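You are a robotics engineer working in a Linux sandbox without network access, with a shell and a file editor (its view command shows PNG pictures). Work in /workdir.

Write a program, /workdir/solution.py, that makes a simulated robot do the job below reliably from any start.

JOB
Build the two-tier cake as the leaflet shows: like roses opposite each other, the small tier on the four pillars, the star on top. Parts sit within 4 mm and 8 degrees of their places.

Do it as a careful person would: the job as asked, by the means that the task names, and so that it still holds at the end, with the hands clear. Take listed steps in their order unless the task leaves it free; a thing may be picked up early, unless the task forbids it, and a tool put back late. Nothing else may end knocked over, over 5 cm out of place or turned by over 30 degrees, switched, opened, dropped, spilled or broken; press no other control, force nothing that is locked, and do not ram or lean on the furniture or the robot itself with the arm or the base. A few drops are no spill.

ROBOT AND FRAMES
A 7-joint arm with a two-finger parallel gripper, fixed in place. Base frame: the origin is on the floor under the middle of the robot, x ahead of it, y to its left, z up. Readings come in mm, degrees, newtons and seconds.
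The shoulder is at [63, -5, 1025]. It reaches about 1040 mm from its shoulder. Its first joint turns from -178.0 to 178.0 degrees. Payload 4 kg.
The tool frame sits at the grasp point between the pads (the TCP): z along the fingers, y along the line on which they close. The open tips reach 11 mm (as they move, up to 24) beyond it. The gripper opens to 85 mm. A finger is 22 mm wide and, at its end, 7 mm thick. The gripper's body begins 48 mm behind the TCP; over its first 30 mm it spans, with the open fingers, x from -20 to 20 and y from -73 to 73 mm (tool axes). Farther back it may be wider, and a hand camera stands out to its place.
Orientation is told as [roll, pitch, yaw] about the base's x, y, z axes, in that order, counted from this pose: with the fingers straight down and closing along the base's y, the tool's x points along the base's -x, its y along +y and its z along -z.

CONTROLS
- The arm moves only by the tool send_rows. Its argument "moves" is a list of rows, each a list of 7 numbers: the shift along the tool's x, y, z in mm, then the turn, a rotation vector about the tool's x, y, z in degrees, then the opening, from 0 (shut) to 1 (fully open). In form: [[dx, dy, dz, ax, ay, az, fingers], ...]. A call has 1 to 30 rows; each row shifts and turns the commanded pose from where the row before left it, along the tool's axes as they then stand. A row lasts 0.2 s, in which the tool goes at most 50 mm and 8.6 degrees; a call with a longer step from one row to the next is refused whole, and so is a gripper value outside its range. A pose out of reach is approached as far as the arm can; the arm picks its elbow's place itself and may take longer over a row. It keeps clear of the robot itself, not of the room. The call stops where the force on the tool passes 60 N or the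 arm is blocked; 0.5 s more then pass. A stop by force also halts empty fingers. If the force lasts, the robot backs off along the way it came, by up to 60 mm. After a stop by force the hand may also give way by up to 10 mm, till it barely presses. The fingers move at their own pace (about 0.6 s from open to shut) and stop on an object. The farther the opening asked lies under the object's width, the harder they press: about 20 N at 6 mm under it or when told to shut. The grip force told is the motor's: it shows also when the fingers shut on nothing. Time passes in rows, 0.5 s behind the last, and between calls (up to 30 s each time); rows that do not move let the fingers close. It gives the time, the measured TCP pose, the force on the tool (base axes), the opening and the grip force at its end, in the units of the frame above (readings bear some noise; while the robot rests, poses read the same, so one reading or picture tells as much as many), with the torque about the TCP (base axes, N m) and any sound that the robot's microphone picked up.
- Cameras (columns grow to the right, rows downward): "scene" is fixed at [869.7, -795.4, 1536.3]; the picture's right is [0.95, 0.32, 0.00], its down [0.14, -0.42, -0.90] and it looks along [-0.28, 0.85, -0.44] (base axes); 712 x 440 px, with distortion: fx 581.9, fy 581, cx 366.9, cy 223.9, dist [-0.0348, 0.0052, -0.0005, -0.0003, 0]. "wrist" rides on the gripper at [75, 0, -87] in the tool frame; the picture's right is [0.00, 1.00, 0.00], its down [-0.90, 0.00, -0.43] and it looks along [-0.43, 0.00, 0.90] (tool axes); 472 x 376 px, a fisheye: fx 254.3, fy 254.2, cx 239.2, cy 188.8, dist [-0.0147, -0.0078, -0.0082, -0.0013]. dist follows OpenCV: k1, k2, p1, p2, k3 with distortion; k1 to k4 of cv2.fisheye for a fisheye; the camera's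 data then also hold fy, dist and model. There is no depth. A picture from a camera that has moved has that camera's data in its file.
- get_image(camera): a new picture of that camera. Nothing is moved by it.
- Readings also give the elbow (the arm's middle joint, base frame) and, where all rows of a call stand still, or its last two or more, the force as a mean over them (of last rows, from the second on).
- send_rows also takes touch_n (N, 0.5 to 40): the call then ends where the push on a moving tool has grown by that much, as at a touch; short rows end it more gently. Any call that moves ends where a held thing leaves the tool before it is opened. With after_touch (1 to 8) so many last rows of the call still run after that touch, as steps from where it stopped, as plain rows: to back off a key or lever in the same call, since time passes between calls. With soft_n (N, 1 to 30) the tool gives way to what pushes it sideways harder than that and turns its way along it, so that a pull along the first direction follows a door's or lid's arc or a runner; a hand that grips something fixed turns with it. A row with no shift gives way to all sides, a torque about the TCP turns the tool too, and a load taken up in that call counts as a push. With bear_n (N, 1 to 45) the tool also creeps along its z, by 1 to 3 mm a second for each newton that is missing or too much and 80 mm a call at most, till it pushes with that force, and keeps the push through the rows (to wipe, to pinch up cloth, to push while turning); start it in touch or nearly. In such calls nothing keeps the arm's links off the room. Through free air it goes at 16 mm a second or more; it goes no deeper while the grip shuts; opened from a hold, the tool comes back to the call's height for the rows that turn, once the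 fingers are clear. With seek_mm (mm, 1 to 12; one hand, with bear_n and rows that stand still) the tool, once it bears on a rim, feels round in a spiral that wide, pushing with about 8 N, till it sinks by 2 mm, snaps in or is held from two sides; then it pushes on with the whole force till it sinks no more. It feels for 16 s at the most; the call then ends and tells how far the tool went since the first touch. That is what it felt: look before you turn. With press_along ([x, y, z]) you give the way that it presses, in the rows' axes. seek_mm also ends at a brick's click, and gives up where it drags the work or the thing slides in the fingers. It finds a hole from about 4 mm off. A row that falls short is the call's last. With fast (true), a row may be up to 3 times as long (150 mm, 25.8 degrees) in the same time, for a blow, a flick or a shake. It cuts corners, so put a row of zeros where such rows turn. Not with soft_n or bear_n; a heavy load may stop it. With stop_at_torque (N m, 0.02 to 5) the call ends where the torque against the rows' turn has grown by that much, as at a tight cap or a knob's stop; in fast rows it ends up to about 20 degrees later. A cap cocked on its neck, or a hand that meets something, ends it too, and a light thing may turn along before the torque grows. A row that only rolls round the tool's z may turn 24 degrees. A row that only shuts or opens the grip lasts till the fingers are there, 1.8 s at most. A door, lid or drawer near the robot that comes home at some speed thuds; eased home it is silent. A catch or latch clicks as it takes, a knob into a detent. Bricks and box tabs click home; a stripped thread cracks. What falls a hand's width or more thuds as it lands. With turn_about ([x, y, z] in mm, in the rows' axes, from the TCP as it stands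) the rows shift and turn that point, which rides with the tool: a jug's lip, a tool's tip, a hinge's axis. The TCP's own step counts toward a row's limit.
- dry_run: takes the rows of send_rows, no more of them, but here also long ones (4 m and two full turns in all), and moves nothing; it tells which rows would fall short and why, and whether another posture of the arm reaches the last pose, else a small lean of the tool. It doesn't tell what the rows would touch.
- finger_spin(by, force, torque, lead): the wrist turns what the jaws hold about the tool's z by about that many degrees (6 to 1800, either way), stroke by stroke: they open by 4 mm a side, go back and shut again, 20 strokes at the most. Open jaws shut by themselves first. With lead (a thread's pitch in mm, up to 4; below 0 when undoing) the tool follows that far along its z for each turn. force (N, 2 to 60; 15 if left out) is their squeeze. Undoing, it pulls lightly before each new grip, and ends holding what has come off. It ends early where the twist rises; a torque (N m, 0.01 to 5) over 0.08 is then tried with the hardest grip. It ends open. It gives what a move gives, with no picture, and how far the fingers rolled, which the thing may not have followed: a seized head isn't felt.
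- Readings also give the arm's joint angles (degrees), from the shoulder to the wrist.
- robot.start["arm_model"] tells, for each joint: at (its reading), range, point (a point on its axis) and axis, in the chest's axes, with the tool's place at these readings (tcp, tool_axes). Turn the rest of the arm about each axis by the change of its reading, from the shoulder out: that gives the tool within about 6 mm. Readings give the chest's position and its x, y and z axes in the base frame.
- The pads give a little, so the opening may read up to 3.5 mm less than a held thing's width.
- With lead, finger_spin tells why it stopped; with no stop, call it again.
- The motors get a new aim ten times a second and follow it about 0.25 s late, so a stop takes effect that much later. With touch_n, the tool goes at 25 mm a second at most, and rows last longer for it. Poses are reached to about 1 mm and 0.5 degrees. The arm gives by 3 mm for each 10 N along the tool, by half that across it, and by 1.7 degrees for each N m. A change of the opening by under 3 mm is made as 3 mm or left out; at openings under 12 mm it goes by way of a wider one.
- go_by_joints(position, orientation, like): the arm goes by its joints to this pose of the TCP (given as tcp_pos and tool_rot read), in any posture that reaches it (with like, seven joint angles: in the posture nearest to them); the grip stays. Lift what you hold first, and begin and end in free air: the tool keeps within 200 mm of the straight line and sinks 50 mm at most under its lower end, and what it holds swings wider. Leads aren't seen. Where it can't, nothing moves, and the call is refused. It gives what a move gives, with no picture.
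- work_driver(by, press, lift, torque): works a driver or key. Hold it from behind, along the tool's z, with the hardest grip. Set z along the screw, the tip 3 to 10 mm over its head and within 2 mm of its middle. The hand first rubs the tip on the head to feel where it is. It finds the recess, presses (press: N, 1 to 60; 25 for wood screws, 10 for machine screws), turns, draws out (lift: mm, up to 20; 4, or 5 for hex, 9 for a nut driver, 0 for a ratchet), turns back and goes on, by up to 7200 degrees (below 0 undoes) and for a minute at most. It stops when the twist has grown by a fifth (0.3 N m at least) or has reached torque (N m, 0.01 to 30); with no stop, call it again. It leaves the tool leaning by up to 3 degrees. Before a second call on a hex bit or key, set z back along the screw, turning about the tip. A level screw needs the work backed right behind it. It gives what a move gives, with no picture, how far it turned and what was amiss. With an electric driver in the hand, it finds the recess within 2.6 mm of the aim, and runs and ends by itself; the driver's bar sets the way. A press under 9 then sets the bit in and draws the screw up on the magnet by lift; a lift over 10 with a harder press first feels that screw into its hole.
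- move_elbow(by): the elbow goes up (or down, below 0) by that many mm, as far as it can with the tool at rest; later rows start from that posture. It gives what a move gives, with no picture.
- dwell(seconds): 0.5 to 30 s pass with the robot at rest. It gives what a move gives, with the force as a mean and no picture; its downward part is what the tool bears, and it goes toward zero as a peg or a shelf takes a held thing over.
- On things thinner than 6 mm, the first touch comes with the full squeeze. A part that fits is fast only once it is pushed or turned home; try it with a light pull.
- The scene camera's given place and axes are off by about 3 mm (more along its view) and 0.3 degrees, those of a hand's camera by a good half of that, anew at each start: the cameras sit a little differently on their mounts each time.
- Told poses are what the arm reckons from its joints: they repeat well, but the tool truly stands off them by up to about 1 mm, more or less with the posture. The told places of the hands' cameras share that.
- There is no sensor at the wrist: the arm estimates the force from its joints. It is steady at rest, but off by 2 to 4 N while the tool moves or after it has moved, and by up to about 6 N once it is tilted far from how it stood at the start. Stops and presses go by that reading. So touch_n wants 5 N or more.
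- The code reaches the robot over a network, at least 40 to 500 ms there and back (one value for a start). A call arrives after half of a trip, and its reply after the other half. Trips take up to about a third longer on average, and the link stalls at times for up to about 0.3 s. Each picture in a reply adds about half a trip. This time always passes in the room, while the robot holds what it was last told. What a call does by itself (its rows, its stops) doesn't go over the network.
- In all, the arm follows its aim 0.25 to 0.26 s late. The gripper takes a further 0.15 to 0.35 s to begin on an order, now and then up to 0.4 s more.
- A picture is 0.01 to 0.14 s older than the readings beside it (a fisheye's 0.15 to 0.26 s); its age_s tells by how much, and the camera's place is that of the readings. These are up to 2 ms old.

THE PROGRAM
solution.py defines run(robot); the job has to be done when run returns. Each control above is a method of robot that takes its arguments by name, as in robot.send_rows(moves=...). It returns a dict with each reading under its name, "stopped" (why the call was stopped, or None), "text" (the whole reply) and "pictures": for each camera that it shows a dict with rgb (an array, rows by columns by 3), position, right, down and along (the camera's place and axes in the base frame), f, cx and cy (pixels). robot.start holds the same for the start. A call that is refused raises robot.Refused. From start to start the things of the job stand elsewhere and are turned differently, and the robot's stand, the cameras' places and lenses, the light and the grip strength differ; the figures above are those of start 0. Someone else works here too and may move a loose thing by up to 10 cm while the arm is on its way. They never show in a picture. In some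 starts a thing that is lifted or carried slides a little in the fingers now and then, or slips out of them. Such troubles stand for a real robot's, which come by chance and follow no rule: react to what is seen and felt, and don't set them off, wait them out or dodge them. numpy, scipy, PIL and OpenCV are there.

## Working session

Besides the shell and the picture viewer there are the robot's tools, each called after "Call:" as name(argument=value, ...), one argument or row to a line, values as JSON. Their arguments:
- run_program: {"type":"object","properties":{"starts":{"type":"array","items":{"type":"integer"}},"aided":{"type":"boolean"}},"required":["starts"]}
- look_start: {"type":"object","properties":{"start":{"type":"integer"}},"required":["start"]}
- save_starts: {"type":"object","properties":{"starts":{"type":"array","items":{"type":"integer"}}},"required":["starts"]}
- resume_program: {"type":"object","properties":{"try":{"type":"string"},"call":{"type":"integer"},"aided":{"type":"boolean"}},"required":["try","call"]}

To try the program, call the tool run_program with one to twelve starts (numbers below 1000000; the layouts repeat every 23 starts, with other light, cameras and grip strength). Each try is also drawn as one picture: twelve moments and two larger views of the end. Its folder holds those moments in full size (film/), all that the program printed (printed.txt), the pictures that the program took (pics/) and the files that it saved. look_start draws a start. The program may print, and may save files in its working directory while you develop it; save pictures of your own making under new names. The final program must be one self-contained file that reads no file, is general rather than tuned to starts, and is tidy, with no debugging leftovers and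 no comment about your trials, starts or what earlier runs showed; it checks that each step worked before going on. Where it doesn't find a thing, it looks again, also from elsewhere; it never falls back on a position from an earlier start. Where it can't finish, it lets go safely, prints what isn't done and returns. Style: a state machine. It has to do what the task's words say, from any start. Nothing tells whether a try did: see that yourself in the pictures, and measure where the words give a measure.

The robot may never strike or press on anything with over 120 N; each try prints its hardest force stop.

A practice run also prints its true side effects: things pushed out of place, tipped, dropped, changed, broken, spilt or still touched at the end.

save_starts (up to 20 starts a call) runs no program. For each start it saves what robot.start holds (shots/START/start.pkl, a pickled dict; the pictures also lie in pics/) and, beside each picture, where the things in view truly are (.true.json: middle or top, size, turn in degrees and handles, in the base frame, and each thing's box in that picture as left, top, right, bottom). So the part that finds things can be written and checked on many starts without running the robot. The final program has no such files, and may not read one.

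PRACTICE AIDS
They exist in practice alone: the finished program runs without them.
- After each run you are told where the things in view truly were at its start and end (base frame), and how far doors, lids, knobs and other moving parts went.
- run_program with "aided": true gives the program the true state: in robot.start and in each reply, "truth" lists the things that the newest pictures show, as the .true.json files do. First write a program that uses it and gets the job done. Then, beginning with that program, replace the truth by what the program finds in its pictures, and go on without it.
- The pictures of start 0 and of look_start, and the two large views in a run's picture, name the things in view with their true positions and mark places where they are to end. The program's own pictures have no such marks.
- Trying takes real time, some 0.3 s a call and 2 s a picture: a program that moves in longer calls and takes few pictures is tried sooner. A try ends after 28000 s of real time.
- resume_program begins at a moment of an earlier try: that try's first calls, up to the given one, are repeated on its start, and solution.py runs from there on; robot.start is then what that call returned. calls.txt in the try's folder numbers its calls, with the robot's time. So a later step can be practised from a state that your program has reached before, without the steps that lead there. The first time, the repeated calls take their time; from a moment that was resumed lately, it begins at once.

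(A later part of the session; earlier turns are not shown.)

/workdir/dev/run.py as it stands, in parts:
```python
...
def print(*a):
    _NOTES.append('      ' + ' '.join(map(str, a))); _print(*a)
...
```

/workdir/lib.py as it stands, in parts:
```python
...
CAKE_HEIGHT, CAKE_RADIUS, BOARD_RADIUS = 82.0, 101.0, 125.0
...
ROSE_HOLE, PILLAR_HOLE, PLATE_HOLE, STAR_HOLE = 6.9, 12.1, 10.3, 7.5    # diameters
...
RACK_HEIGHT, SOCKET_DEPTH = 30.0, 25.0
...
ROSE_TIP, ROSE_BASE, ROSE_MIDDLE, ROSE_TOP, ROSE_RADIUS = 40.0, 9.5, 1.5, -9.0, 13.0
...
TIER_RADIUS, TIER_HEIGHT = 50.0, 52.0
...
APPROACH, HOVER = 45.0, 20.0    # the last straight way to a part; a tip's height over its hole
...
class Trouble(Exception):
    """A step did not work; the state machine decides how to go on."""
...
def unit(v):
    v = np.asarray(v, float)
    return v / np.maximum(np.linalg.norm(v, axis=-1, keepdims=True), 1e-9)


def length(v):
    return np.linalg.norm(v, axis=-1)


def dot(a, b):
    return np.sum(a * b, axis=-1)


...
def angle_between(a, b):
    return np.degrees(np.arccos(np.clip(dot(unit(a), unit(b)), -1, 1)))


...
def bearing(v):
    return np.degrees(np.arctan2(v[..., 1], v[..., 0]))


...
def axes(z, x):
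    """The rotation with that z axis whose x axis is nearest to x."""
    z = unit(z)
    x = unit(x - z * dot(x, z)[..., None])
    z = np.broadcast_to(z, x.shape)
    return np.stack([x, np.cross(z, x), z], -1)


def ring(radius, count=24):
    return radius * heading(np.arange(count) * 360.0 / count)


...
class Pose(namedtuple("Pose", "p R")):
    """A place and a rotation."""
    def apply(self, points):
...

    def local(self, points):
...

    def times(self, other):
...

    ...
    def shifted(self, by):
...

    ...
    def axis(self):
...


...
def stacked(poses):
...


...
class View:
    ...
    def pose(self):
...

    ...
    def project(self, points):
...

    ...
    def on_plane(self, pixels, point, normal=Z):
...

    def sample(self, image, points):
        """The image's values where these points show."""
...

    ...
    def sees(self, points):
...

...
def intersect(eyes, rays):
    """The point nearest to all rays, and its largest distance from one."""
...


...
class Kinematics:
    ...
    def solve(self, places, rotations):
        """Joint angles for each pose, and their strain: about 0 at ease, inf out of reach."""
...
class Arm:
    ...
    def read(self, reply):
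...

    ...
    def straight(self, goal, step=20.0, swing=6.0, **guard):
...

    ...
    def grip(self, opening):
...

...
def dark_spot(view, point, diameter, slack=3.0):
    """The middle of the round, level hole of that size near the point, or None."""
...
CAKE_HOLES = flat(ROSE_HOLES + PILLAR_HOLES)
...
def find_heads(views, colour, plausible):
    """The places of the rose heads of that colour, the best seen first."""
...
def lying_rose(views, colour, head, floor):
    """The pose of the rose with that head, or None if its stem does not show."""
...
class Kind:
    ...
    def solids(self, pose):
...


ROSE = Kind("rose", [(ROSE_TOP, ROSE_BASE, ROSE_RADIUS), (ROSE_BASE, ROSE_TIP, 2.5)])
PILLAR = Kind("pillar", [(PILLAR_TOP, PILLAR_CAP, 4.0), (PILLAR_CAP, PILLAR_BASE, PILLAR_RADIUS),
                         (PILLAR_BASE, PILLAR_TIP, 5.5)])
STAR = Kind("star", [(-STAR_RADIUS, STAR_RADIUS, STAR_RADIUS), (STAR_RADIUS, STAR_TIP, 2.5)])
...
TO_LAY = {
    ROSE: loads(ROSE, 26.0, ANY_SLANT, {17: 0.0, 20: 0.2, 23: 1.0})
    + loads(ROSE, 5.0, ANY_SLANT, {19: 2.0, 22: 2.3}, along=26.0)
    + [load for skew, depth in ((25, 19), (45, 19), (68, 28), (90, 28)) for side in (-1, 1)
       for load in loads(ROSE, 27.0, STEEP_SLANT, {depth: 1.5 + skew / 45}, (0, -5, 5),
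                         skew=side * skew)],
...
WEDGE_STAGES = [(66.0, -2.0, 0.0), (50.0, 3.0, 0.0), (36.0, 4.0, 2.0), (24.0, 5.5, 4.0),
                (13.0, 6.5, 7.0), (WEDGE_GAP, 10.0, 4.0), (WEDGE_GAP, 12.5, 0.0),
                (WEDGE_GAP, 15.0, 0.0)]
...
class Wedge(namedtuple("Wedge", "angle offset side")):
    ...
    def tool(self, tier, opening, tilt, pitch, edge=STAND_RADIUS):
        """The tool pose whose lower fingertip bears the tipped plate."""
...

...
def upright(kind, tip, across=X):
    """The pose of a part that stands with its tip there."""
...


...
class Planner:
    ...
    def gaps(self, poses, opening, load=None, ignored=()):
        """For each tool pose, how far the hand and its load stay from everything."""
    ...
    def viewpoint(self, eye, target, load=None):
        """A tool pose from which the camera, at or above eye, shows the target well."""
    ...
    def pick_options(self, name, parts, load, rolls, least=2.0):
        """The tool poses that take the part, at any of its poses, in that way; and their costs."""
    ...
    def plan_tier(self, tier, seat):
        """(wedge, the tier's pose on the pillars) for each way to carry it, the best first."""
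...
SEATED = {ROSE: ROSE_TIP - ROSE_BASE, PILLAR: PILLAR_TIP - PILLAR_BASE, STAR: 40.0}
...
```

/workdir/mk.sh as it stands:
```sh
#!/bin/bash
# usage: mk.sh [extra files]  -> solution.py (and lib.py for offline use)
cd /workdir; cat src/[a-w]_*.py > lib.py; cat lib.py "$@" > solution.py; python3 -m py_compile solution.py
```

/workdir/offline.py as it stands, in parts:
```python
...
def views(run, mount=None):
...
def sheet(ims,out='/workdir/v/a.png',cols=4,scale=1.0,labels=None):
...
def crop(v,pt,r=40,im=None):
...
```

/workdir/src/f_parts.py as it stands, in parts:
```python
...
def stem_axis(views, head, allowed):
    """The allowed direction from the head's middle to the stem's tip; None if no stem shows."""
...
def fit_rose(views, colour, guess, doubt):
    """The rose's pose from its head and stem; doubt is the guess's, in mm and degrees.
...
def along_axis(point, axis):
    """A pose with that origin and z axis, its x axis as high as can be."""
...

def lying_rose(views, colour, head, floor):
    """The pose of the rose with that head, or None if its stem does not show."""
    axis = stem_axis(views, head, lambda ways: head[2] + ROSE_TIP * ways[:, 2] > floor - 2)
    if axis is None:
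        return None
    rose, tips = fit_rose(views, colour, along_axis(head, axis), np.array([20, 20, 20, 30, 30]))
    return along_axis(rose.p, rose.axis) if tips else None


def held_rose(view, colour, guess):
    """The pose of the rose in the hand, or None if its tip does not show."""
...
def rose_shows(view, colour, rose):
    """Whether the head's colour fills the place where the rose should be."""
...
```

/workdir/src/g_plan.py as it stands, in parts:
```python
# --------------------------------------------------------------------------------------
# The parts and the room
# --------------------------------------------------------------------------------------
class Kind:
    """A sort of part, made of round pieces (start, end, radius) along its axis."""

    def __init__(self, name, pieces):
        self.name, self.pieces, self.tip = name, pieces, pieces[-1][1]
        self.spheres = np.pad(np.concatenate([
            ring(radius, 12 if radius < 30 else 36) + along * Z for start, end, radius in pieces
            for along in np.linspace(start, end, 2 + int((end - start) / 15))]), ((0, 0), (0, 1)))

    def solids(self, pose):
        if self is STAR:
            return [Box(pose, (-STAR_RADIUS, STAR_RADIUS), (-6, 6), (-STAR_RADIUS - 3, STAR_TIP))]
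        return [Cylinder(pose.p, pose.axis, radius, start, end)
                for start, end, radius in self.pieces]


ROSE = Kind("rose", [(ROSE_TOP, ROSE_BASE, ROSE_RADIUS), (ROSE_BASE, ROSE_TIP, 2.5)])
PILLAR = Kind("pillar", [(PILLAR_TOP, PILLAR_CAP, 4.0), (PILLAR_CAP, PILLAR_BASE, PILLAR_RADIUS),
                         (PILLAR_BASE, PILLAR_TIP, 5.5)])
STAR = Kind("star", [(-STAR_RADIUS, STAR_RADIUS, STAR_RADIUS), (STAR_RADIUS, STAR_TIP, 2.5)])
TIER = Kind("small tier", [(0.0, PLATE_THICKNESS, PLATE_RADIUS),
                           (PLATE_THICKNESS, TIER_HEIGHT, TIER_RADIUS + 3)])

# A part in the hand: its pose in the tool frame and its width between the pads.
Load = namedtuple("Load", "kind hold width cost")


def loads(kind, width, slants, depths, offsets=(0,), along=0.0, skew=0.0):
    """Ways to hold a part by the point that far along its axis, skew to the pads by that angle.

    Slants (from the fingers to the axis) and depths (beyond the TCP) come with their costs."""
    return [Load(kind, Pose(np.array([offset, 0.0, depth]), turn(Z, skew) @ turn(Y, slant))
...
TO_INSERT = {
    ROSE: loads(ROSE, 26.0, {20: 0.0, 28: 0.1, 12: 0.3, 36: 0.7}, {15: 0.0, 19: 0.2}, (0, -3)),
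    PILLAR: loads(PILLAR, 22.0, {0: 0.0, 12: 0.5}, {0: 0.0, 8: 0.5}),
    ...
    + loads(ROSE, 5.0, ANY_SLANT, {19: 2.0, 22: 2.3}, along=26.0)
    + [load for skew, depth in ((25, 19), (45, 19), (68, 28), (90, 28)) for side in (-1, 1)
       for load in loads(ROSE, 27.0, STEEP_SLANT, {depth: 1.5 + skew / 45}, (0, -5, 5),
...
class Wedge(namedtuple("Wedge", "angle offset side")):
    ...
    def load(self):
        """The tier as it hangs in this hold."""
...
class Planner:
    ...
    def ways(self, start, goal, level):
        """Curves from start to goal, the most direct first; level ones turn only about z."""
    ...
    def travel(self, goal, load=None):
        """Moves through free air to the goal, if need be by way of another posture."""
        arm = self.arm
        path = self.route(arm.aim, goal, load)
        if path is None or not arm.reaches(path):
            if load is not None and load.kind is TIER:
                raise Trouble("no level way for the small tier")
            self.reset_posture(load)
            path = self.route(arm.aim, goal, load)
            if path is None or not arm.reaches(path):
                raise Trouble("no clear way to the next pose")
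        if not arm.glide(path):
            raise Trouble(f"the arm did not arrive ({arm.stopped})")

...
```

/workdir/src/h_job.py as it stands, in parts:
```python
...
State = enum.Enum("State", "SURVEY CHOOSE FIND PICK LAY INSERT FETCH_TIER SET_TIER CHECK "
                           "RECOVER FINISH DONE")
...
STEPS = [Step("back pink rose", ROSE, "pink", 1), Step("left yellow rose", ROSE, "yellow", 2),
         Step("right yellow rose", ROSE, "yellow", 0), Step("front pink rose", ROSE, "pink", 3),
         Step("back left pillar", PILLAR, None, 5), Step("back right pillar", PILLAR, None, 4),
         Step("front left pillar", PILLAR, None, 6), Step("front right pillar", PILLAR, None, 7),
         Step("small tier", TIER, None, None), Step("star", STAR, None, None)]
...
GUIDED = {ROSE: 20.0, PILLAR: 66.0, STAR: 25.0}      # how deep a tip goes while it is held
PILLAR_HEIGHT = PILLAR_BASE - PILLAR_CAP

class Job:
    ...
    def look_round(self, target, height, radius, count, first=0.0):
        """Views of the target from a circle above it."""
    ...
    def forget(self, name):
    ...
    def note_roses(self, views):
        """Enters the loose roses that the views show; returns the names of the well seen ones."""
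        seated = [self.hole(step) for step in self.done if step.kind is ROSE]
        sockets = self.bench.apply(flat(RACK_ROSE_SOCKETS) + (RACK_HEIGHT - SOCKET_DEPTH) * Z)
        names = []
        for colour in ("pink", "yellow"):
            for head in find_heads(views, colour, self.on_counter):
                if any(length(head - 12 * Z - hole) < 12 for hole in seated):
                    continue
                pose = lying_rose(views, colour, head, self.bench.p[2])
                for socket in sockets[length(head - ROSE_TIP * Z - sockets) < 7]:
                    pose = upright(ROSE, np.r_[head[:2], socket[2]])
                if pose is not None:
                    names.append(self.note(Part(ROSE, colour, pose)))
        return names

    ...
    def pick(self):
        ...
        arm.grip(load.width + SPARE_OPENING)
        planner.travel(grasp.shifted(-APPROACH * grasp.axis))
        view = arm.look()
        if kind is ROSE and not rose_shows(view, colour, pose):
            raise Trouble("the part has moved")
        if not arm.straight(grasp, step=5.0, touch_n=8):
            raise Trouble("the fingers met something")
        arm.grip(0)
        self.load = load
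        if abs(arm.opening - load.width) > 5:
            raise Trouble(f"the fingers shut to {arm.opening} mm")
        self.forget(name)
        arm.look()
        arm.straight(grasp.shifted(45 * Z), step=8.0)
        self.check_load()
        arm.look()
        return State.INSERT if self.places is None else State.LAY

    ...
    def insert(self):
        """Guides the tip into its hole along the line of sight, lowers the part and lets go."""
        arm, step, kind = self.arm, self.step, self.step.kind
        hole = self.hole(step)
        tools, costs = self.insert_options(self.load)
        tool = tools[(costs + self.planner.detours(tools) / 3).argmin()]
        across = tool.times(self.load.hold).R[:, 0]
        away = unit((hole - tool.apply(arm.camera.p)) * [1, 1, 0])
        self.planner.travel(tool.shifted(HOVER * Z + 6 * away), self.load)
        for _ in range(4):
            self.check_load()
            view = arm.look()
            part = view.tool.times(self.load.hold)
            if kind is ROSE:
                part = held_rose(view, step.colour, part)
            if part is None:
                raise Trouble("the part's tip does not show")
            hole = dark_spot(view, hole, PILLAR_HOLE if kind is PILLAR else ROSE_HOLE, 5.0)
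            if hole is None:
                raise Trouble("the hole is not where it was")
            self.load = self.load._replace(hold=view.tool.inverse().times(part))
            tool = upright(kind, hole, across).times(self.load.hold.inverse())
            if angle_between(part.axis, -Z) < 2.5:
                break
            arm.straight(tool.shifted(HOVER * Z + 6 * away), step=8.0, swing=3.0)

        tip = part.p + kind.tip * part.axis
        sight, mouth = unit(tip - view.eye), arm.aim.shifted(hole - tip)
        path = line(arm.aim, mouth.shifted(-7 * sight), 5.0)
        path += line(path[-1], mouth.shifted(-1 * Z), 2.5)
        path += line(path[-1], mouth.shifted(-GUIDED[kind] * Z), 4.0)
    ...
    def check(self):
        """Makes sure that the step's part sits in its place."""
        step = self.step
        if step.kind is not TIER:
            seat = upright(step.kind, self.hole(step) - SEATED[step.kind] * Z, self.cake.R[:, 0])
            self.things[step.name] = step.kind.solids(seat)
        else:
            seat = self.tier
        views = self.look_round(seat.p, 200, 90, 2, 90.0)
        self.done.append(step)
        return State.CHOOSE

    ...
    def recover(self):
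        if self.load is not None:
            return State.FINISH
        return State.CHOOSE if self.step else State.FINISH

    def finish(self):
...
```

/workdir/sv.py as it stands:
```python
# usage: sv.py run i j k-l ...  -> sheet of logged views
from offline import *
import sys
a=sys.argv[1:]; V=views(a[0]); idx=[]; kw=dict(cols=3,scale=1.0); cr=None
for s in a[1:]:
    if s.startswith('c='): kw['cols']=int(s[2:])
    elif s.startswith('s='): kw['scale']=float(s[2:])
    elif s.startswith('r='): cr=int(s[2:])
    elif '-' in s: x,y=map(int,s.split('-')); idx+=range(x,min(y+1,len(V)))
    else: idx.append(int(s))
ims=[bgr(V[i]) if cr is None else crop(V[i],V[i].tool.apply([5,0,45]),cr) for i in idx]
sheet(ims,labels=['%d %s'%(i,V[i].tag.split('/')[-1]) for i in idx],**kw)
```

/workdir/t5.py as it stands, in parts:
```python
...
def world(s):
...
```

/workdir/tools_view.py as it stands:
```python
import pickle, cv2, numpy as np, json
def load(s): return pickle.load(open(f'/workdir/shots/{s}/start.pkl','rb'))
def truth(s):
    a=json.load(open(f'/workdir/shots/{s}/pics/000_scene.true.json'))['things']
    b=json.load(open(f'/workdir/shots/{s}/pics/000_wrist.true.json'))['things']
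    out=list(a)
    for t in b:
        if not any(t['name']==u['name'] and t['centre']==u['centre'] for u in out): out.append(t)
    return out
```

```bash
cd /workdir && python3 sv.py 027 47-50 c=4 && cat > t9.py <<'EOF'
from t5 import *
from offline import *
P,B,cake,tier,R=world(9)
V=views('027')
for k in ('r0','r1','r2','r3'): del P.things[k]
hs=find_heads(V[47:50],'yellow',lambda p:2<B.local(p)[2]<100); print([B.local(h) for h in hs])
r=lying_rose(V[47:50],'yellow',[h for h in hs if B.local(h)[0]>0][0],850); print(B.local(r.p), r.axis@B.R*100)
P.things['r']=ROSE.solids(r)
for l in TO_LAY[ROSE]:
    g,c=P.pick_options('r',[r],l,np.arange(0,360,10.))
    if np.isfinite(c.min()): print(l.hold.p,l.hold.axis*100,l.width,round(l.cost,1),round(c.min(),1),g[c.argmin()].axis@B.R*100)
EOF
python3 t9.py
```

```text
[array([93.6, 85.3, 15. ])]
[93.4 83.3 15.2] [  5.9  92.2 -38.2]
[ 0.  0. 23.] [-96.6   0.   25.9] 26.0 1.2 4.1 [ -1.5 -12.9 -99.2]
[ 0.  0. 20.] [-100.    0.    0.] 26.0 0.2 1.5 [ 14.2 -38.7 -91.1]
[ 0.  0. 23.] [-100.    0.    0.] 26.0 1.0 2.0 [ 14.2 -38.7 -91.1]
[ 0.  0. 17.] [96.6  0.  25.9] 26.0 0.2 0.5 [ -1.5 -12.9 -99.2]
[ 0.  0. 20.] [96.6  0.  25.9] 26.0 0.5 0.5 [ 15.3 -13.5 -97.9]
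[ 0.  0. 23.] [96.6  0.  25.9] 26.0 1.2 1.3 [ 31.6 -12.9 -94. ]
[ 0.  0. 20.] [100.   0.   0.] 26.0 0.2 1.4 [ 14.2 -38.7 -91.1]
[ 0.  0. 23.] [100.   0.   0.] 26.0 1.0 1.9 [ 14.2 -38.7 -91.1]
[ 0.  0. 19.] [ 86.2 -40.2  30.9] 27.0 2.7 2.7 [ 15.4  -8.3 -98.5]
[-5.  0. 19.] [ 86.2 -40.2  30.9] 27.0 3.2 3.2 [ 15.4  -8.3 -98.5]
[ 5.  0. 19.] [ 86.2 -40.2  30.9] 27.0 3.2 3.2 [ 15.4  -8.3 -98.5]
[ 0.  0. 19.] [-86.2 -40.2  30.9] 27.0 2.7 4.8 [ 31.5  -7.7 -94.6]
[-5.  0. 19.] [-86.2 -40.2  30.9] 27.0 3.2 5.1 [ 31.5  -7.7 -94.6]
[ 0.  0. 19.] [-90.6 -42.3   0. ] 27.0 2.1 2.8 [ 14.2 -38.7 -91.1]
[-5.  0. 19.] [-90.6 -42.3   0. ] 27.0 2.6 2.7 [ 31.2 -38.1 -87.1]
[ 5.  0. 19.] [-90.6 -42.3   0. ] 27.0 2.6 3.7 [ 14.2 -38.7 -91.1]
[ 0.  0. 19.] [86.2 40.2 30.9] 27.0 2.7 2.7 [ 15.4  -8.3 -98.5]
[-5.  0. 19.] [86.2 40.2 30.9] 27.0 3.2 3.2 [ 15.4  -8.3 -98.5]
[ 5.  0. 19.] [86.2 40.2 30.9] 27.0 3.2 3.2 [ 15.4  -8.3 -98.5]
[ 0.  0. 19.] [90.6 42.3  0. ] 27.0 2.1 2.8 [ 14.2 -38.7 -91.1]
[-5.  0. 19.] [90.6 42.3  0. ] 27.0 2.6 3.7 [ 14.2 -38.7 -91.1]
[ 5.  0. 19.] [90.6 42.3  0. ] 27.0 2.6 2.7 [ 31.2 -38.1 -87.1]
[ 0.  0. 19.] [-67.2  67.2  30.9] 27.0 3.1 3.4 [ 15.4  -8.3 -98.5]
[-5.  0. 19.] [-67.2  67.2  30.9] 27.0 3.6 4.0 [ 15.4  -8.3 -98.5]
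[ 5.  0. 19.] [-67.2  67.2  30.9] 27.0 3.6 3.9 [ 15.4  -8.3 -98.5]
[ 0.  0. 19.] [ 67.2 -67.2  30.9] 27.0 3.1 3.1 [ 15.4  -8.3 -98.5]
[-5.  0. 19.] [ 67.2 -67.2  30.9] 27.0 3.6 3.6 [ 15.4  -8.3 -98.5]
[ 5.  0. 19.] [ 67.2 -67.2  30.9] 27.0 3.6 3.6 [ 15.4  -8.3 -98.5]
[ 0.  0. 19.] [-67.2 -67.2  30.9] 27.0 3.1 3.5 [ 31.5  -7.7 -94.6]
[-5.  0. 19.] [-67.2 -67.2  30.9] 27.0 3.6 3.7 [ 31.5  -7.7 -94.6]
[ 5.  0. 19.] [-67.2 -67.2  30.9] 27.0 3.6 5.6 [ 31.5  -7.7 -94.6]
[ 0.  0. 19.] [-70.7 -70.7   0. ] 27.0 2.5 2.7 [ 31.2 -38.1 -87.1]
[-5.  0. 19.] [-70.7 -70.7   0. ] 27.0 3.0 3.1 [ 47.2 -36.3 -80.4]
[ 5.  0. 19.] [-70.7 -70.7   0. ] 27.0 3.0 5.6 [ 31.2 -38.1 -87.1]
[ 0.  0. 19.] [67.2 67.2 30.9] 27.0 3.1 3.1 [ 15.4  -8.3 -98.5]
[-5.  0. 19.] [67.2 67.2 30.9] 27.0 3.6 3.6 [ 15.4  -8.3 -98.5]
[ 5.  0. 19.] [67.2 67.2 30.9] 27.0 3.6 3.6 [ 31.5  -7.7 -94.6]
[ 0.  0. 19.] [70.7 70.7  0. ] 27.0 2.5 2.7 [ 31.2 -38.1 -87.1]
[-5.  0. 19.] [70.7 70.7  0. ] 27.0 3.0 5.6 [ 31.2 -38.1 -87.1]
[ 5.  0. 19.] [70.7 70.7  0. ] 27.0 3.0 3.0 [ 47.2 -36.3 -80.4]
[ 0.  0. 28.] [-35.6  88.2  30.9] 27.0 3.6 3.6 [ 31.5  -7.7 -94.6]
[-5.  0. 28.] [-35.6  88.2  30.9] 27.0 4.1 4.2 [ 15.4  -8.3 -98.5]
[ 5.  0. 28.] [-35.6  88.2  30.9] 27.0 4.1 4.1 [ 46.7  -6.  -88.2]
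[ 0.  0. 28.] [-37.5  92.7   0. ] 27.0 3.0 3.2 [ 31.2 -38.1 -87.1]
[-5.  0. 28.] [-37.5  92.7   0. ] 27.0 3.5 3.7 [ 31.2 -38.1 -87.1]
[ 5.  0. 28.] [-37.5  92.7   0. ] 27.0 3.5 3.7 [ 31.2 -38.1 -87.1]
[ 0.  0. 28.] [ 35.6 -88.2  30.9] 27.0 3.6 3.6 [ 31.5  -7.7 -94.6]
[-5.  0. 28.] [ 35.6 -88.2  30.9] 27.0 4.1 4.1 [ 31.5  -7.7 -94.6]
[ 5.  0. 28.] [ 35.6 -88.2  30.9] 27.0 4.1 4.1 [ 15.4  -8.3 -98.5]
[ 0.  0. 28.] [ 37.5 -92.7   0. ] 27.0 3.0 3.2 [ 31.2 -38.1 -87.1]
[-5.  0. 28.] [ 37.5 -92.7   0. ] 27.0 3.5 3.7 [ 31.2 -38.1 -87.1]
[ 5.  0. 28.] [ 37.5 -92.7   0. ] 27.0 3.5 3.7 [ 31.2 -38.1 -87.1]
[ 0.  0. 28.] [-35.6 -88.2  30.9] 27.0 3.6 3.6 [ 46.7  -6.  -88.2]
[-5.  0. 28.] [-35.6 -88.2  30.9] 27.0 4.1 4.2 [ 60.5  -3.3 -79.5]
[ 5.  0. 28.] [-35.6 -88.2  30.9] 27.0 4.1 4.1 [ 31.5  -7.7 -94.6]
[ 0.  0. 28.] [-37.5 -92.7   0. ] 27.0 3.0 3.0 [ 74.4 -29.6 -59.9]
[-5.  0. 28.] [-37.5 -92.7   0. ] 27.0 3.5 3.5 [ 74.4 -29.6 -59.9]
[ 5.  0. 28.] [-37.5 -92.7   0. ] 27.0 3.5 3.6 [ 47.2 -36.3 -80.4]
[ 0.  0. 28.] [35.6 88.2 30.9] 27.0 3.6 3.6 [ 46.7  -6.  -88.2]
[-5.  0. 28.] [35.6 88.2 30.9] 27.0 4.1 4.1 [ 31.5  -7.7 -94.6]
[ 5.  0. 28.] [35.6 88.2 30.9] 27.0 4.1 4.1 [ 15.4  -8.3 -98.5]
[ 0.  0. 28.] [37.5 92.7  0. ] 27.0 3.0 3.0 [ 74.4 -29.6 -59.9]
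[-5.  0. 28.] [37.5 92.7  0. ] 27.0 3.5 3.6 [ 47.2 -36.3 -80.4]
[ 5.  0. 28.] [37.5 92.7  0. ] 27.0 3.5 3.5 [ 74.4 -29.6 -59.9]
[ 0.  0. 28.] [-0.  95.1 30.9] 27.0 4.1 4.1 [ 31.5  -7.7 -94.6]
[-5.  0. 28.] [-0.  95.1 30.9] 27.0 4.6 4.6 [ 31.5  -7.7 -94.6]
[ 5.  0. 28.] [-0.  95.1 30.9] 27.0 4.6 4.6 [ 31.5  -7.7 -94.6]
[ 0.  0. 28.] [ -0. 100.   0.] 27.0 3.5 3.7 [ 31.2 -38.1 -87.1]
[-5.  0. 28.] [ -0. 100.   0.] 27.0 4.0 4.3 [ 31.2 -38.1 -87.1]
[ 5.  0. 28.] [ -0. 100.   0.] 27.0 4.0 4.0 [ 61.7 -33.4 -71.2]
[ 0.  0. 28.] [  0.  -95.1  30.9] 27.0 4.1 4.1 [ 31.5  -7.7 -94.6]
[-5.  0. 28.] [  0.  -95.1  30.9] 27.0 4.6 4.6 [ 31.5  -7.7 -94.6]
[ 5.  0. 28.] [  0.  -95.1  30.9] 27.0 4.6 4.6 [ 31.5  -7.7 -94.6]
[ 0.  0. 28.] [   0. -100.    0.] 27.0 3.5 3.7 [ 31.2 -38.1 -87.1]
[-5.  0. 28.] [   0. -100.    0.] 27.0 4.0 4.0 [ 61.7 -33.4 -71.2]
[ 5.  0. 28.] [   0. -100.    0.] 27.0 4.0 4.3 [ 31.2 -38.1 -87.1]
[ 0.  0. 28.] [ -0.  -95.1  30.9] 27.0 4.1 4.1 [ 31.5  -7.7 -94.6]
[-5.  0. 28.] [ -0.  -95.1  30.9] 27.0 4.6 4.6 [ 31.5  -7.7 -94.6]
[ 5.  0. 28.] [ -0.  -95.1  30.9] 27.0 4.6 4.6 [ 31.5  -7.7 -94.6]
[ 0.  0. 28.] [  -0. -100.    0.] 27.0 3.5 3.7 [ 31.2 -38.1 -87.1]
[-5.  0. 28.] [  -0. -100.    0.] 27.0 4.0 4.0 [ 61.7 -33.4 -71.2]
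[ 5.  0. 28.] [  -0. -100.    0.] 27.0 4.0 4.3 [ 31.2 -38.1 -87.1]
[ 0.  0. 28.] [ 0.  95.1 30.9] 27.0 4.1 4.1 [ 31.5  -7.7 -94.6]
[-5.  0. 28.] [ 0.  95.1 30.9] 27.0 4.6 4.6 [ 31.5  -7.7 -94.6]
[ 5.  0. 28.] [ 0.  95.1 30.9] 27.0 4.6 4.6 [ 31.5  -7.7 -94.6]
[ 0.  0. 28.] [  0. 100.   0.] 27.0 3.5 3.7 [ 31.2 -38.1 -87.1]
[-5.  0. 28.] [  0. 100.   0.] 27.0 4.0 4.3 [ 31.2 -38.1 -87.1]
[ 5.  0. 28.] [  0. 100.   0.] 27.0 4.0 4.0 [ 61.7 -33.4 -71.2]
```

View /workdir/v/a.png

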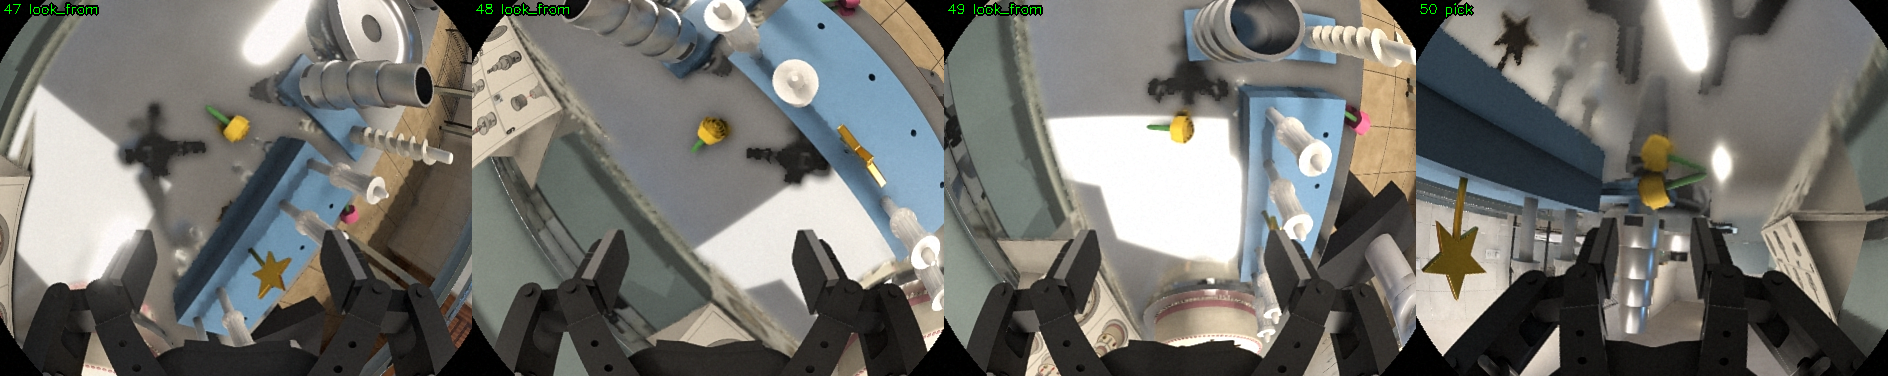

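```bash
cd /workdir && python3 - <<'EOF'
from offline import *
V=views('012'); ims=[]
for i in (74,73,17,27,37,47,16):
    v=V[i]; k=STAR if i>70 else PILLAR
    tip=v.tool.apply(v.hold.apply([0,0,k.tip]))
    c=v.project(tip); im=cv2.resize(crop(v,tip,35),None,fx=4,fy=4,interpolation=cv2.INTER_CUBIC)
    q=((c-np.round(c)+35.5)*4).astype(int); cv2.drawMarker(im,(int(q[0])+40,int(q[1])),(0,0,255),0,10); ims.append(im)
    print(i,v.tag,v.rgb[int(c[1])+12,int(c[0])],v.rgb[int(c[1])+12,int(c[0])+14])
sheet(ims,cols=7)
EOF
```

```text
74 run/g/insert [199. 150.  55.] [228. 216. 199.]
73 run/g/pick [82. 89. 49.] [123. 152. 179.]
17 run/g/insert [184. 173. 159.] [244. 240. 227.]
27 run/g/pick [175. 176. 179.] [134. 166. 196.]
37 run/g/pick [68. 77. 83.] [ 94. 123. 147.]
47 run/g/pick [73. 87. 99.] [ 88. 113. 139.]
16 run/g/pick [119. 121. 127.] [122. 159. 193.]
```

View /workdir/v/a.png

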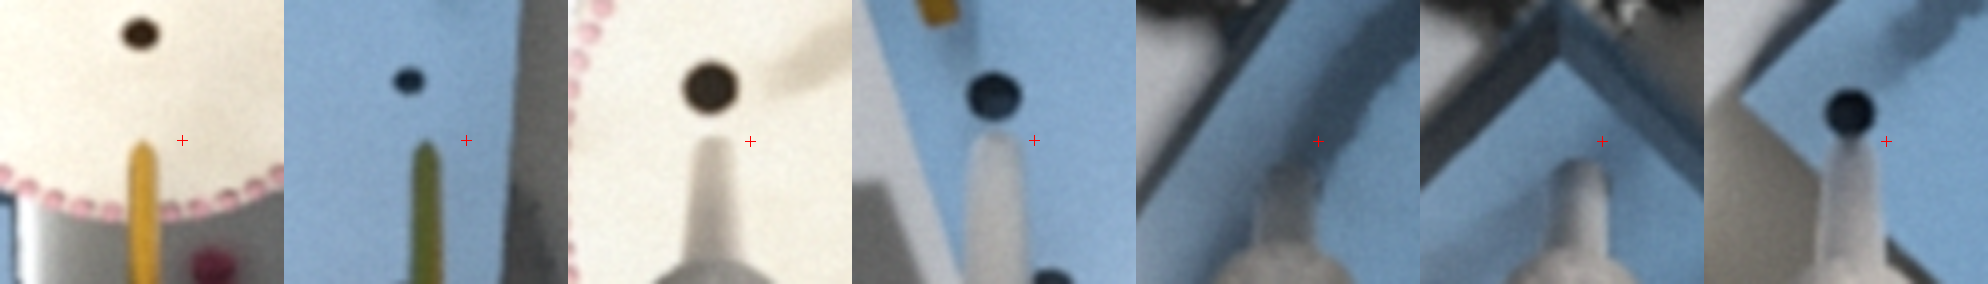

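```bash
cd /workdir && python3 - <<'EOF'
p='src/f_parts.py'; s=open(p).read()
s=s.replace('''def lying_rose(views, colour, head, floor):
    """The pose of the rose with that head, or None if its stem does not show."""
    axis = stem_axis(views, head, lambda ways: head[2] + ROSE_TIP * ways[:, 2] > floor - 2)
    if axis is None:
        return None
    rose, tips = fit_rose(views, colour, along_axis(head, axis), np.array([20, 20, 20, 30, 30]))
    return along_axis(rose.p, rose.axis) if tips else None
''','''def lying_rose(views, colour, head, floors):
    """The pose of the rose with that head over one of the floors; None if no stem shows."""
    axis = stem_axis(views, head, lambda ways: head[2] + ROSE_TIP * ways[:, 2] > min(floors) - 2)
    if axis is None:
        return None
    doubt = np.array([20.0, 20.0, 20.0, 30.0, 30.0])
    for floor in floors:
        if abs(head[2] - floor - ROSE_RADIUS - 1.5) < 5 and abs(axis[2]) < 0.6:
            head, doubt[2] = np.r_[head[:2], floor + ROSE_RADIUS + 0.3], 0.15
    rose, tips = fit_rose(views, colour, along_axis(head, axis), doubt)
    return along_axis(rose.p, rose.axis) if tips else None
''')
s+='''


# --------------------------------------------------------------------------------------
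# Finding the pillars and the star
# --------------------------------------------------------------------------------------
def held_tip(view, kind, guess, hole):
    """The line of sight to a held pillar's or star's tip over the icing, or None."""
    tip, radius = guess.apply(kind.tip * Z), kind.pieces[-1][2]
    sight = unit(tip - view.eye)
    across = unit(np.cross(sight, guess.axis))
    steps, offsets = np.arange(-30, 30, 0.25), np.arange(-3, 3.1, 0.5)
    points = tip + steps[:, None, None] * np.cross(across, sight) + offsets[:, None] * across
    middle, left, right = (np.log(view.sample(view.rgb, points + side * across) + 10)
                           for side in (0, -radius - 2.5, radius + 2.5))
    contrast = np.minimum(length(middle - left), length(middle - right)).clip(0, 0.5)
    contrast[length(view.on_plane(view.project(points), hole) - hole) < radius + 3] = 0
    contrast[~view.sees(points)] = 0
    before = ndimage.uniform_filter1d(contrast, 24, axis=0, origin=11)
    after = ndimage.uniform_filter1d(contrast, 16, axis=0, origin=-8)
    score = (before - 2 * after).max(1)
    row = score.argmax()
    if score[row] < 0.08:
        return None
    weights = np.maximum(before[row] - 0.7 * before[row].max(), 0)
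    return unit(weights @ points[row] / weights.sum() - view.eye)


def swung_to(part, kind, eye, ray):
    """The part turned about its origin so that its tip lies on that line of sight."""
    nearest = eye + ray * dot(part.p - eye, ray)
    beyond = np.sqrt(max(kind.tip ** 2 - length(nearest - part.p) ** 2, 0))
    return Pose(part.p, axes(nearest + beyond * ray - part.p, part.R[:, 0]))
'''
open(p,'w').write(s)

p='src/g_plan.py'; s=open(p).read()
s=s.replace("((25, 19), (45, 19), (68, 28), (90, 28))","((25, 19), (45, 19), (90, 28))")
s=s.replace("{15: 0.0, 19: 0.2}, (0, -3))","{15: 0.0, 19: 0.5}, (0, -3))")
open(p,'w').write(s)

p='src/h_job.py'; s=open(p).read()
s=s.replace('''        names = []
        for colour in ("pink", "yellow"):''','''        for name, (kind, colour, pose) in list(self.parts.items()):
            steep = [view for view in views if angle_between(view.eye - pose.p, Z) < 40
                     and view.sees(pose.p + ring(ROSE_RADIUS, 8)).all()]
            if kind is ROSE and len(steep) > 1 and not any(rose_shows(view, colour, pose)
                                                           for view in steep):
                self.forget(name)
        names, floors = [], self.bench.p[2] + np.array([0.0, RACK_HEIGHT, CAKE_HEIGHT])
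        for colour in ("pink", "yellow"):''')
s=s.replace("lying_rose(views, colour, head, self.bench.p[2])","lying_rose(views, colour, head, floors)")
s=s.replace('''        self.load = load
        if abs(arm.opening - load.width) > 5:
            raise Trouble(f"the fingers shut to {arm.opening} mm")
        self.forget(name)
''','''        if abs(arm.opening - load.width) > 5:
            raise Trouble(f"the fingers shut to {arm.opening} mm")
        self.load = load
        self.forget(name)
''')
s=s.replace('''            if kind is ROSE:
                part = held_rose(view, step.colour, part)
            if part is None:
                raise Trouble("the part's tip does not show")
            hole = dark_spot(view, hole, PILLAR_HOLE if kind is PILLAR else ROSE_HOLE, 5.0)
            if hole is None:
                raise Trouble("the hole is not where it was")
''','''            hole = dark_spot(view, hole, HOLE_SIZE[kind], 5.0)
            if hole is None:
                raise Trouble("the hole is not where it was")
            if kind is ROSE:
                part = held_rose(view, step.colour, part)
            else:
                ray = held_tip(view, kind, part, hole)
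                part = None if ray is None else swung_to(part, kind, view.eye, ray)
            if part is None:
                raise Trouble("the part's tip does not show")
            print('tilt', angle_between(part.axis, -Z).round(1), 'hole', hole - self.hole(step))
''')
s=s.replace("if angle_between(part.axis, -Z) < 2.5:","if angle_between(part.axis, -Z) < 100 / kind.tip:")
s=s.replace('''PILLAR_HEIGHT = PILLAR''','''HOLE_SIZE = {ROSE: ROSE_HOLE, PILLAR: PILLAR_HOLE, STAR: STAR_HOLE}
PILLAR_HEIGHT = PILLAR''')
s=s.replace('''        if self.load is not None:
            return State.FINISH
        return State.CHOOSE if self.step else State.FINISH
''','''        arm = self.arm
        if self.load is not None:
            return State.FINISH
        if self.step is None:
            return State.FINISH
        arm.grip(max(arm.asked, 37))
        arm.straight(arm.aim.shifted(-APPROACH * arm.aim.axis), step=10.0)
        return State.CHOOSE
''')
s=s.replace('''        views = self.look_round(seat.p, 200, 90, 2, 90.0)
''','''        views = self.look_round(self.cake.p + 40 * Z if step.kind is TIER else seat.p, 200, 90, 2, 90.0)
        if step.kind is TIER:
            spots = [dark_spot(view, seat.p + TIER_HEIGHT * Z, STAR_HOLE, 9.0) for view in views]
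            if all(spot is not None for spot in spots):
                print('top', intersect([v.eye for v in views], [unit(p - v.eye) for p, v in zip(spots, views)])[0] - seat.p)
''')
open(p,'w').write(s)
EOF
./mk.sh dev/hooks.py dev/run.py; cat > t9.py <<'EOF'
from offline import *
V=views('012'); J=pickle.load(open('runs/012_start0/job.pkl','rb')); cake=Pose(*J['cake'])
for v in V:
    if v.tag.endswith('insert') and v.hold is not None and V[v.n-1].tag.endswith('pick'):
        k=STAR if v.step=='star' else PILLAR
        st=[s for s in STEPS if s.name==v.step][0]
        hole=cake.p+100*Z if k is STAR else cake.apply(CAKE_HOLES[st.hole])
        g=v.tool.times(v.hold); r=held_tip(v,k,g,hole)
        q=swung_to(g,k,v.eye,r); print(v.n,v.step,v.tool.local(q.apply(k.tip*Z))-v.tool.local(g.apply(k.tip*Z)),v.project(v.eye+r),v.project(g.apply(k.tip*Z)))
V=views('027'); J=pickle.load(open('runs/027_start9/job.pkl','rb')); B=Pose(*J['bench'])
for a,c in ((11,'pink'),(18,'pink'),(29,'yellow'),(36,'yellow'),(47,'yellow')):
    for h in find_heads(V[a:a+3],c,lambda p:2<B.local(p)[2]<60):
        r=lying_rose(V[a:a+3],c,h,[B.p[2],B.p[2]+30]); 
        if r is not None: print(a,r.apply(15.5*Z),angle_between(r.axis,-Z).round(1),(bearing(r.axis)-90).round())
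EOF
python3 t9.py
```

```text
17 back left pillar [ 1.3  0.4 -0. ] [238.6 166.3] [238.1 167.9]
28 back right pillar [ 1.9  1.5 -0.4] [240.1 140.4] [238.1 142.6]
39 front left pillar [ 3.   1.6 -0.1] [240.1 164.5] [238.1 167.9]
49 front right pillar [ 3.5  2.1 -0.1] [240.7 163.9] [238.1 167.9]
74 star [ 0.   0.1 -0. ] [238.3 146.6] [238.1 146.6]
11 [612.2 263.  862.8] 89.0 -56.0
18 [702.9 158.7 863.9] 92.8 -134.0
29 [530.6 212.1 862.9] 89.2 54.0
36 [705.  157.1 863.3] 90.6 -135.0
36 [666.6  84.8 858.9] 74.2 -48.0
47 [667.3  86.2 858.2] 71.2 -49.0
```

```bash
cd /workdir && cat > t9.py <<'EOF'
from offline import *
import sys
ims=[]
for run in sys.argv[1:]:
  V=views(run); J=pickle.load(open(glob.glob('runs/%s_*'%run)[0]+'/job.pkl','rb')) if not run.startswith('runs') else pickle.load(open(run+'/job.pkl','rb')); cake=Pose(*J['cake'])
  for v in V:
    if v.tag.endswith('insert') and v.hold is not None and V[v.n-1].tag.endswith('pick') and 'rose' not in v.step:
        k=STAR if v.step=='star' else PILLAR
        st=[s for s in STEPS if s.name==v.step][0]
        hole=cake.p+100*Z if k is STAR else cake.apply(CAKE_HOLES[st.hole])
        g=v.tool.times(v.hold); r=held_tip(v,k,g,hole); tip=g.apply(k.tip*Z)
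        c=v.project(tip); im=cv2.resize(crop(v,tip,30),None,fx=4,fy=4,interpolation=cv2.INTER_CUBIC)
        for p,col in ((c,(0,0,255)),)+(((v.project(v.eye+r),(0,160,0)),) if r is not None else ()):
            q=((p-np.round(c)+30.5)*4).astype(int); cv2.drawMarker(im,(int(q[0]),int(q[1])),col,0,8)
        ims.append(im)
sheet(ims,cols=min(8,len(ims)))
EOF
python3 t9.py 012
```

```text
(no output)
```

View /workdir/v/a.png

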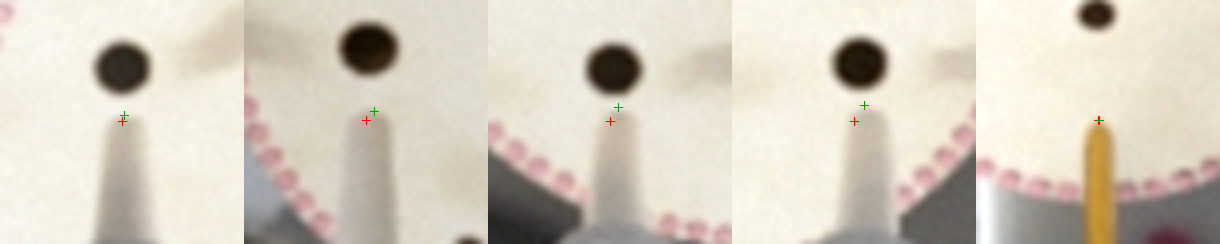

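```bash
cd /workdir && python3 - <<'EOF'
p='src/f_parts.py'; s=open(p).read()
a=s.index('def held_tip('); b=s.index('def swung_to(')
s=s[:a]+'''def held_tip(view, kind, guess, hole):
    """The line of sight to a held pillar's or star's tip over the icing, or None."""
    tip, radius = guess.apply(kind.tip * Z), kind.pieces[-1][2]
    sight = unit(tip - view.eye)
    across = unit(np.cross(sight, guess.axis))
    onward, steps, offsets = np.cross(across, sight), np.arange(-120, 121) / 4, np.arange(-56, 57) / 4
    points = tip + steps[:, None, None] * onward + offsets[:, None] * across
    colours = np.log(view.sample(view.rgb, points) + 10)
    open_icing = view.sees(points) & (length(view.on_plane(view.project(points), hole) - hole)
                                      > radius + 3.5)
    flank = int(4 * radius + 10)
    contrast = np.minimum(*(length(colours - np.roll(colours, shift, 1)) for shift in (-flank, flank)))
    contrast = contrast.clip(0, 0.4) * open_icing * (np.abs(offsets) < 5)
    ending = (ndimage.uniform_filter1d(contrast, 24, axis=0, origin=11)
              - 2 * ndimage.uniform_filter1d(contrast, 16, axis=0, origin=-8))
    row, column = np.unravel_index(ending.argmax(), ending.shape)
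    if ending[row, column] < 0.08 or row < 40:
        return None
    edges = np.sqrt(length(np.gradient(colours[row - 40:row - 12].mean(0), axis=0)))
    pairs = np.max([np.roll(edges, half) + np.roll(edges, -half)
                    for half in range(int(3.2 * radius), int(4.2 * radius) + 1)], axis=0)
    column += pairs[column - 10:column + 11].argmax() - 10
    return unit(points[row, column] - 0.7 * (radius - 2.5) * onward - view.eye)


'''+s[b:]
open(p,'w').write(s)
p='src/h_job.py'; s=open(p).read()
s=s.replace("away = unit((hole - tool.apply(arm.camera.p)) * [1, 1, 0])","away = (12 if kind is PILLAR else 5) * unit((hole - tool.apply(arm.camera.p)) * [1, 1, 0])")
s=s.replace("6 * away","away")
open(p,'w').write(s)
EOF
./mk.sh dev/hooks.py dev/run.py; python3 t9.py 012
```

```text
(no output)
```

View /workdir/v/a.png

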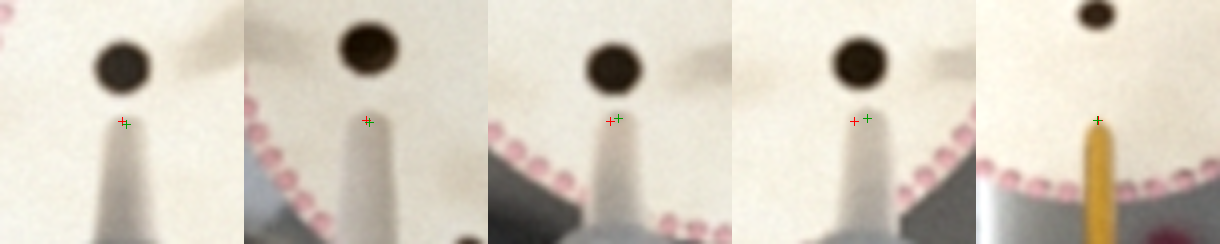

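Call:
run_program(
  starts=[9],
  aided=true,
)

```text
start 9: the program ran to its end; ended at 625 s after 501 calls; force stops 0; side effects: none; picture: runs/028_start9/film.png
truly, at the start (base frame, mm): large cake tier middle [376.0, 343.0, 891.0], turned -51.0 degrees; small cake tier middle [150.0, 468.0, 921.0], turned -45.0 degrees; cake pillar middle [453.0, 165.0, 920.0], turned -45.0 degrees; pink sugar rose middle [532.0, -60.0, 863.0], turned -69.0 degrees; cake pillar middle [489.0, 129.0, 920.0], turned -45.0 degrees; pink sugar rose middle [612.0, 263.0, 863.0], turned -56.0 degrees; cake pillar middle [576.0, 45.0, 920.0], turned -45.0 degrees; yellow sugar rose middle [531.0, 212.0, 863.0], turned 54.0 degrees; cake pillar middle [611.0, 7.0, 920.0], turned -45.0 degrees; yellow sugar rose middle [685.0, 76.0, 859.0], turned -4.0 degrees; star topper middle [532.0, 84.0, 904.0], turned -45.0 degrees; fountain auger middle [627.0, -80.0, 928.0], turned -45.0 degrees; fountain column middle [691.0, -16.0, 930.0], turned -45.0 degrees; fountain basin middle [774.0, -142.0, 868.0], turned -45.0 degrees
truly, at the end (base frame, mm): large cake tier middle [376.0, 343.0, 891.0], turned -51.0 degrees; small cake tier middle [150.0, 468.0, 921.0], turned -45.0 degrees; cake pillar middle [383.0, 409.0, 927.0], turned -9.0 degrees; pink sugar rose middle [316.0, 294.0, 926.0], turned -131.0 degrees; cake pillar middle [442.0, 337.0, 927.0], turned -36.0 degrees; pink sugar rose middle [436.0, 393.0, 926.0], turned -146.0 degrees; cake pillar middle [311.0, 350.0, 927.0], turned -6.0 degrees; yellow sugar rose middle [327.0, 403.0, 926.0], turned -122.0 degrees; cake pillar middle [369.0, 278.0, 927.0], turned -6.0 degrees; yellow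 sugar rose middle [426.0, 283.0, 926.0], turned -114.0 degrees; star topper middle [532.0, 84.0, 904.0], turned -45.0 degrees
tilt 2.8 hole [ 0.  -0.2 -0. ]
tilt 1.4 hole [-0.2  0.7 -0. ]
depth 19.507897540610088
tilt 2.6 hole [ 0.   0.2 -0. ]
tilt 1.6 hole [-0.1  0.3 -0. ]
depth 20.041472168929886
tilt 1.7 hole [ 0.   0.3 -0. ]
depth 20.098961659281827
tilt 1.8 hole [-0.4  0.3 -0. ]
depth 20.046608670547357
tilt 1.4 hole [ 0.3 -0.1 -0. ]
tilt 0.1 hole [-0.3  0.4 -0. ]
depth 66.52803058142422
tilt 0.5 hole [ 0.3 -0.6 -0. ]
depth 66.69569995837401
tilt 0.6 hole [-0.2 -0.3 -0. ]
depth 65.8944693846313
tilt 1.1 hole [-0.1 -0.  -0. ]
tilt 0.4 hole [-0.2  0.2 -0. ]
   call 395 stopped in row 25: the force on the tool changed by as much as was ask [] [-0.1, 0.2, -0.9]
depth 55.33365020146971
Wedge(angle=np.float64(250.0), offset=0, side=1) 39.210682998085026
small tier: no clear way to the next pose
Wedge(angle=np.float64(250.0), offset=0, side=1) 39.210682998085026
small tier: no clear way to the next pose
Wedge(angle=np.float64(250.0), offset=0, side=1) 39.210682998085026
small tier: no clear way to the next pose
Wedge(angle=np.float64(250.0), offset=0, side=1) 39.210682998085026
small tier: no clear way to the next pose
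Wedge(angle=np.float64(250.0), offset=0, side=1) 39.210682998085026
small tier: no clear way to the next pose
Wedge(angle=np.float64(250.0), offset=0, side=1) 39.210682998085026
small tier: no clear way to the next pose
Not done: small tier, star
```

```bash
cd /workdir && cat >> t5.py <<'EOF'
def tier_world(s):
    P,B,cake,tier,R=world(s)
    for k in list(P.things):
        if k[0] in 'rp' and k!='rack': del P.things[k]
    P.things['small tier']=P.things.pop('tier')
    for i,h in enumerate(cake.apply(CAKE_HOLES)):
        k=ROSE if i<4 else PILLAR
        P.things['s%d'%i]=k.solids(upright(k,h-SEATED[k]*Z))
    return P,B,cake,tier
EOF
cat > t10.py <<'EOF'
from t5 import *
P,B,cake,tier=tier_world(9); P.arm.opening=66
w,seat=P.plan_tier(tier,cake.shifted(48*Z))[0]
e=w.tool(tier,*WEDGE_STAGES[0]); g=e.shifted(-46.5*e.axis)
print(P.kinematics.solve(*stacked([e,g,g.shifted(60*Z),g.shifted(120*Z),g.shifted(200*Z)])))
st=P.viewpoint(tier.p+235*Z,tier.p+25*Z)
print(P.kinematics.solve(*stacked([st])))
for n,path in enumerate(P.ways(st,g,False)):
    j,s=P.kinematics.solve(*stacked(path))
    if n%5==0: print(''.join('.' if np.isfinite(x) else 'X' for x in s), P.gaps(path,66).min().round())
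m=P.arm.robot.start['arm_model']; print(m['range'])
EOF
python3 t10.py; grep -c "" runs/028_start9/moves.txt; cat runs/028_start9/notes.txt | grep -E "find|lay" | head -30
```

```text
(array([[161.2,  72.2,  46.1, 113.9,  52.6,  53.5, -64.8],
       [158.4,  65.7,  32.2, 111.2,  55.3,  68.6, -68.7],
       [160.4,  57.9,  36. , 113.1,  57. ,  70.5, -62.9],
       [163.1,  50.3,  40.5, 113.4,  58.7,  72.9, -55.8],
       [167.7,  41.3,  47.4, 111.2,  60.9,  76.8, -44.9]]), array([1.3, 0.9, 0.8, 0.7, 0.6]))
(array([[ 75.6,   8.8,  -0. , 101.2,  -3.4,  58.9,  15.9]]), array([0.1]))
......................................... 12.0
......................................... 12.0
.................................XX...... -6.0
................................................. 12.0
...........................XXXXXXXX.............. 12.0
........................................................... 12.0
........................................................... 12.0
...................XXX..................................... 12.0
................................XXXXXX................................. 12.0
..............................XXXXXXXXXXXXX............................ 12.0
..........................................................XXXXXXXXXX.................. 12.0
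...................XXXXXXX............XXXXXXXXXXXX.................................... 12.0
[[-175.0, 175.0], [-126.0, 126.0], [-175.0, 175.0], [2.0, 145.0], [-175.0, 175.0], [-117.0, 117.0], [-175.0, 175.0]]
241
back pink rose/find c33 v11-14 cpu0 t52.1 [-70.5 166.5  13.3] tilt 91
back pink rose/lay c52 v17-18 cpu0 t73.7 
back pink rose/find c58 v18-21 cpu1 t85.0 [ 55.2 174.2  13.4] tilt 92
left yellow rose/find c93 v30-33 cpu0 t128.1 [-73.9  90.3  13.4] tilt 90
left yellow rose/lay c112 v36-37 cpu0 t152.4 
left yellow rose/find c118 v37-40 cpu0 t164.7 [ 56.5 172.5  13.3] tilt 91
right yellow rose/find c153 v49-52 cpu0 t210.2 [95.3 80.4 13.4] tilt 73
right yellow rose/lay c172 v55-56 cpu0 t234.5 
right yellow rose/find c178 v56-59 cpu0 t245.6 [ 56.4 149.6  13.3] tilt 90
front pink rose/find c211 v67-70 cpu0 t288.0 [  97.9 -117.9   13.3] tilt 91
front pink rose/lay c230 v73-74 cpu1 t313.1 
front pink rose/find c236 v74-77 cpu0 t323.9 [ 57.5 130.4  13.4] tilt 90
back left pillar/find c269 v85-88 cpu0 t366.1 [-112.   -0.  111.] tilt 0
back right pillar/find c304 v97-100 cpu0 t406.6 [-60.  -0. 111.] tilt 0
front left pillar/find c337 v108-111 cpu0 t445.7 [ 60.  -0. 111.] tilt 0
front right pillar/find c370 v119-122 cpu0 t488.3 [112.   0. 111.] tilt 0
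```

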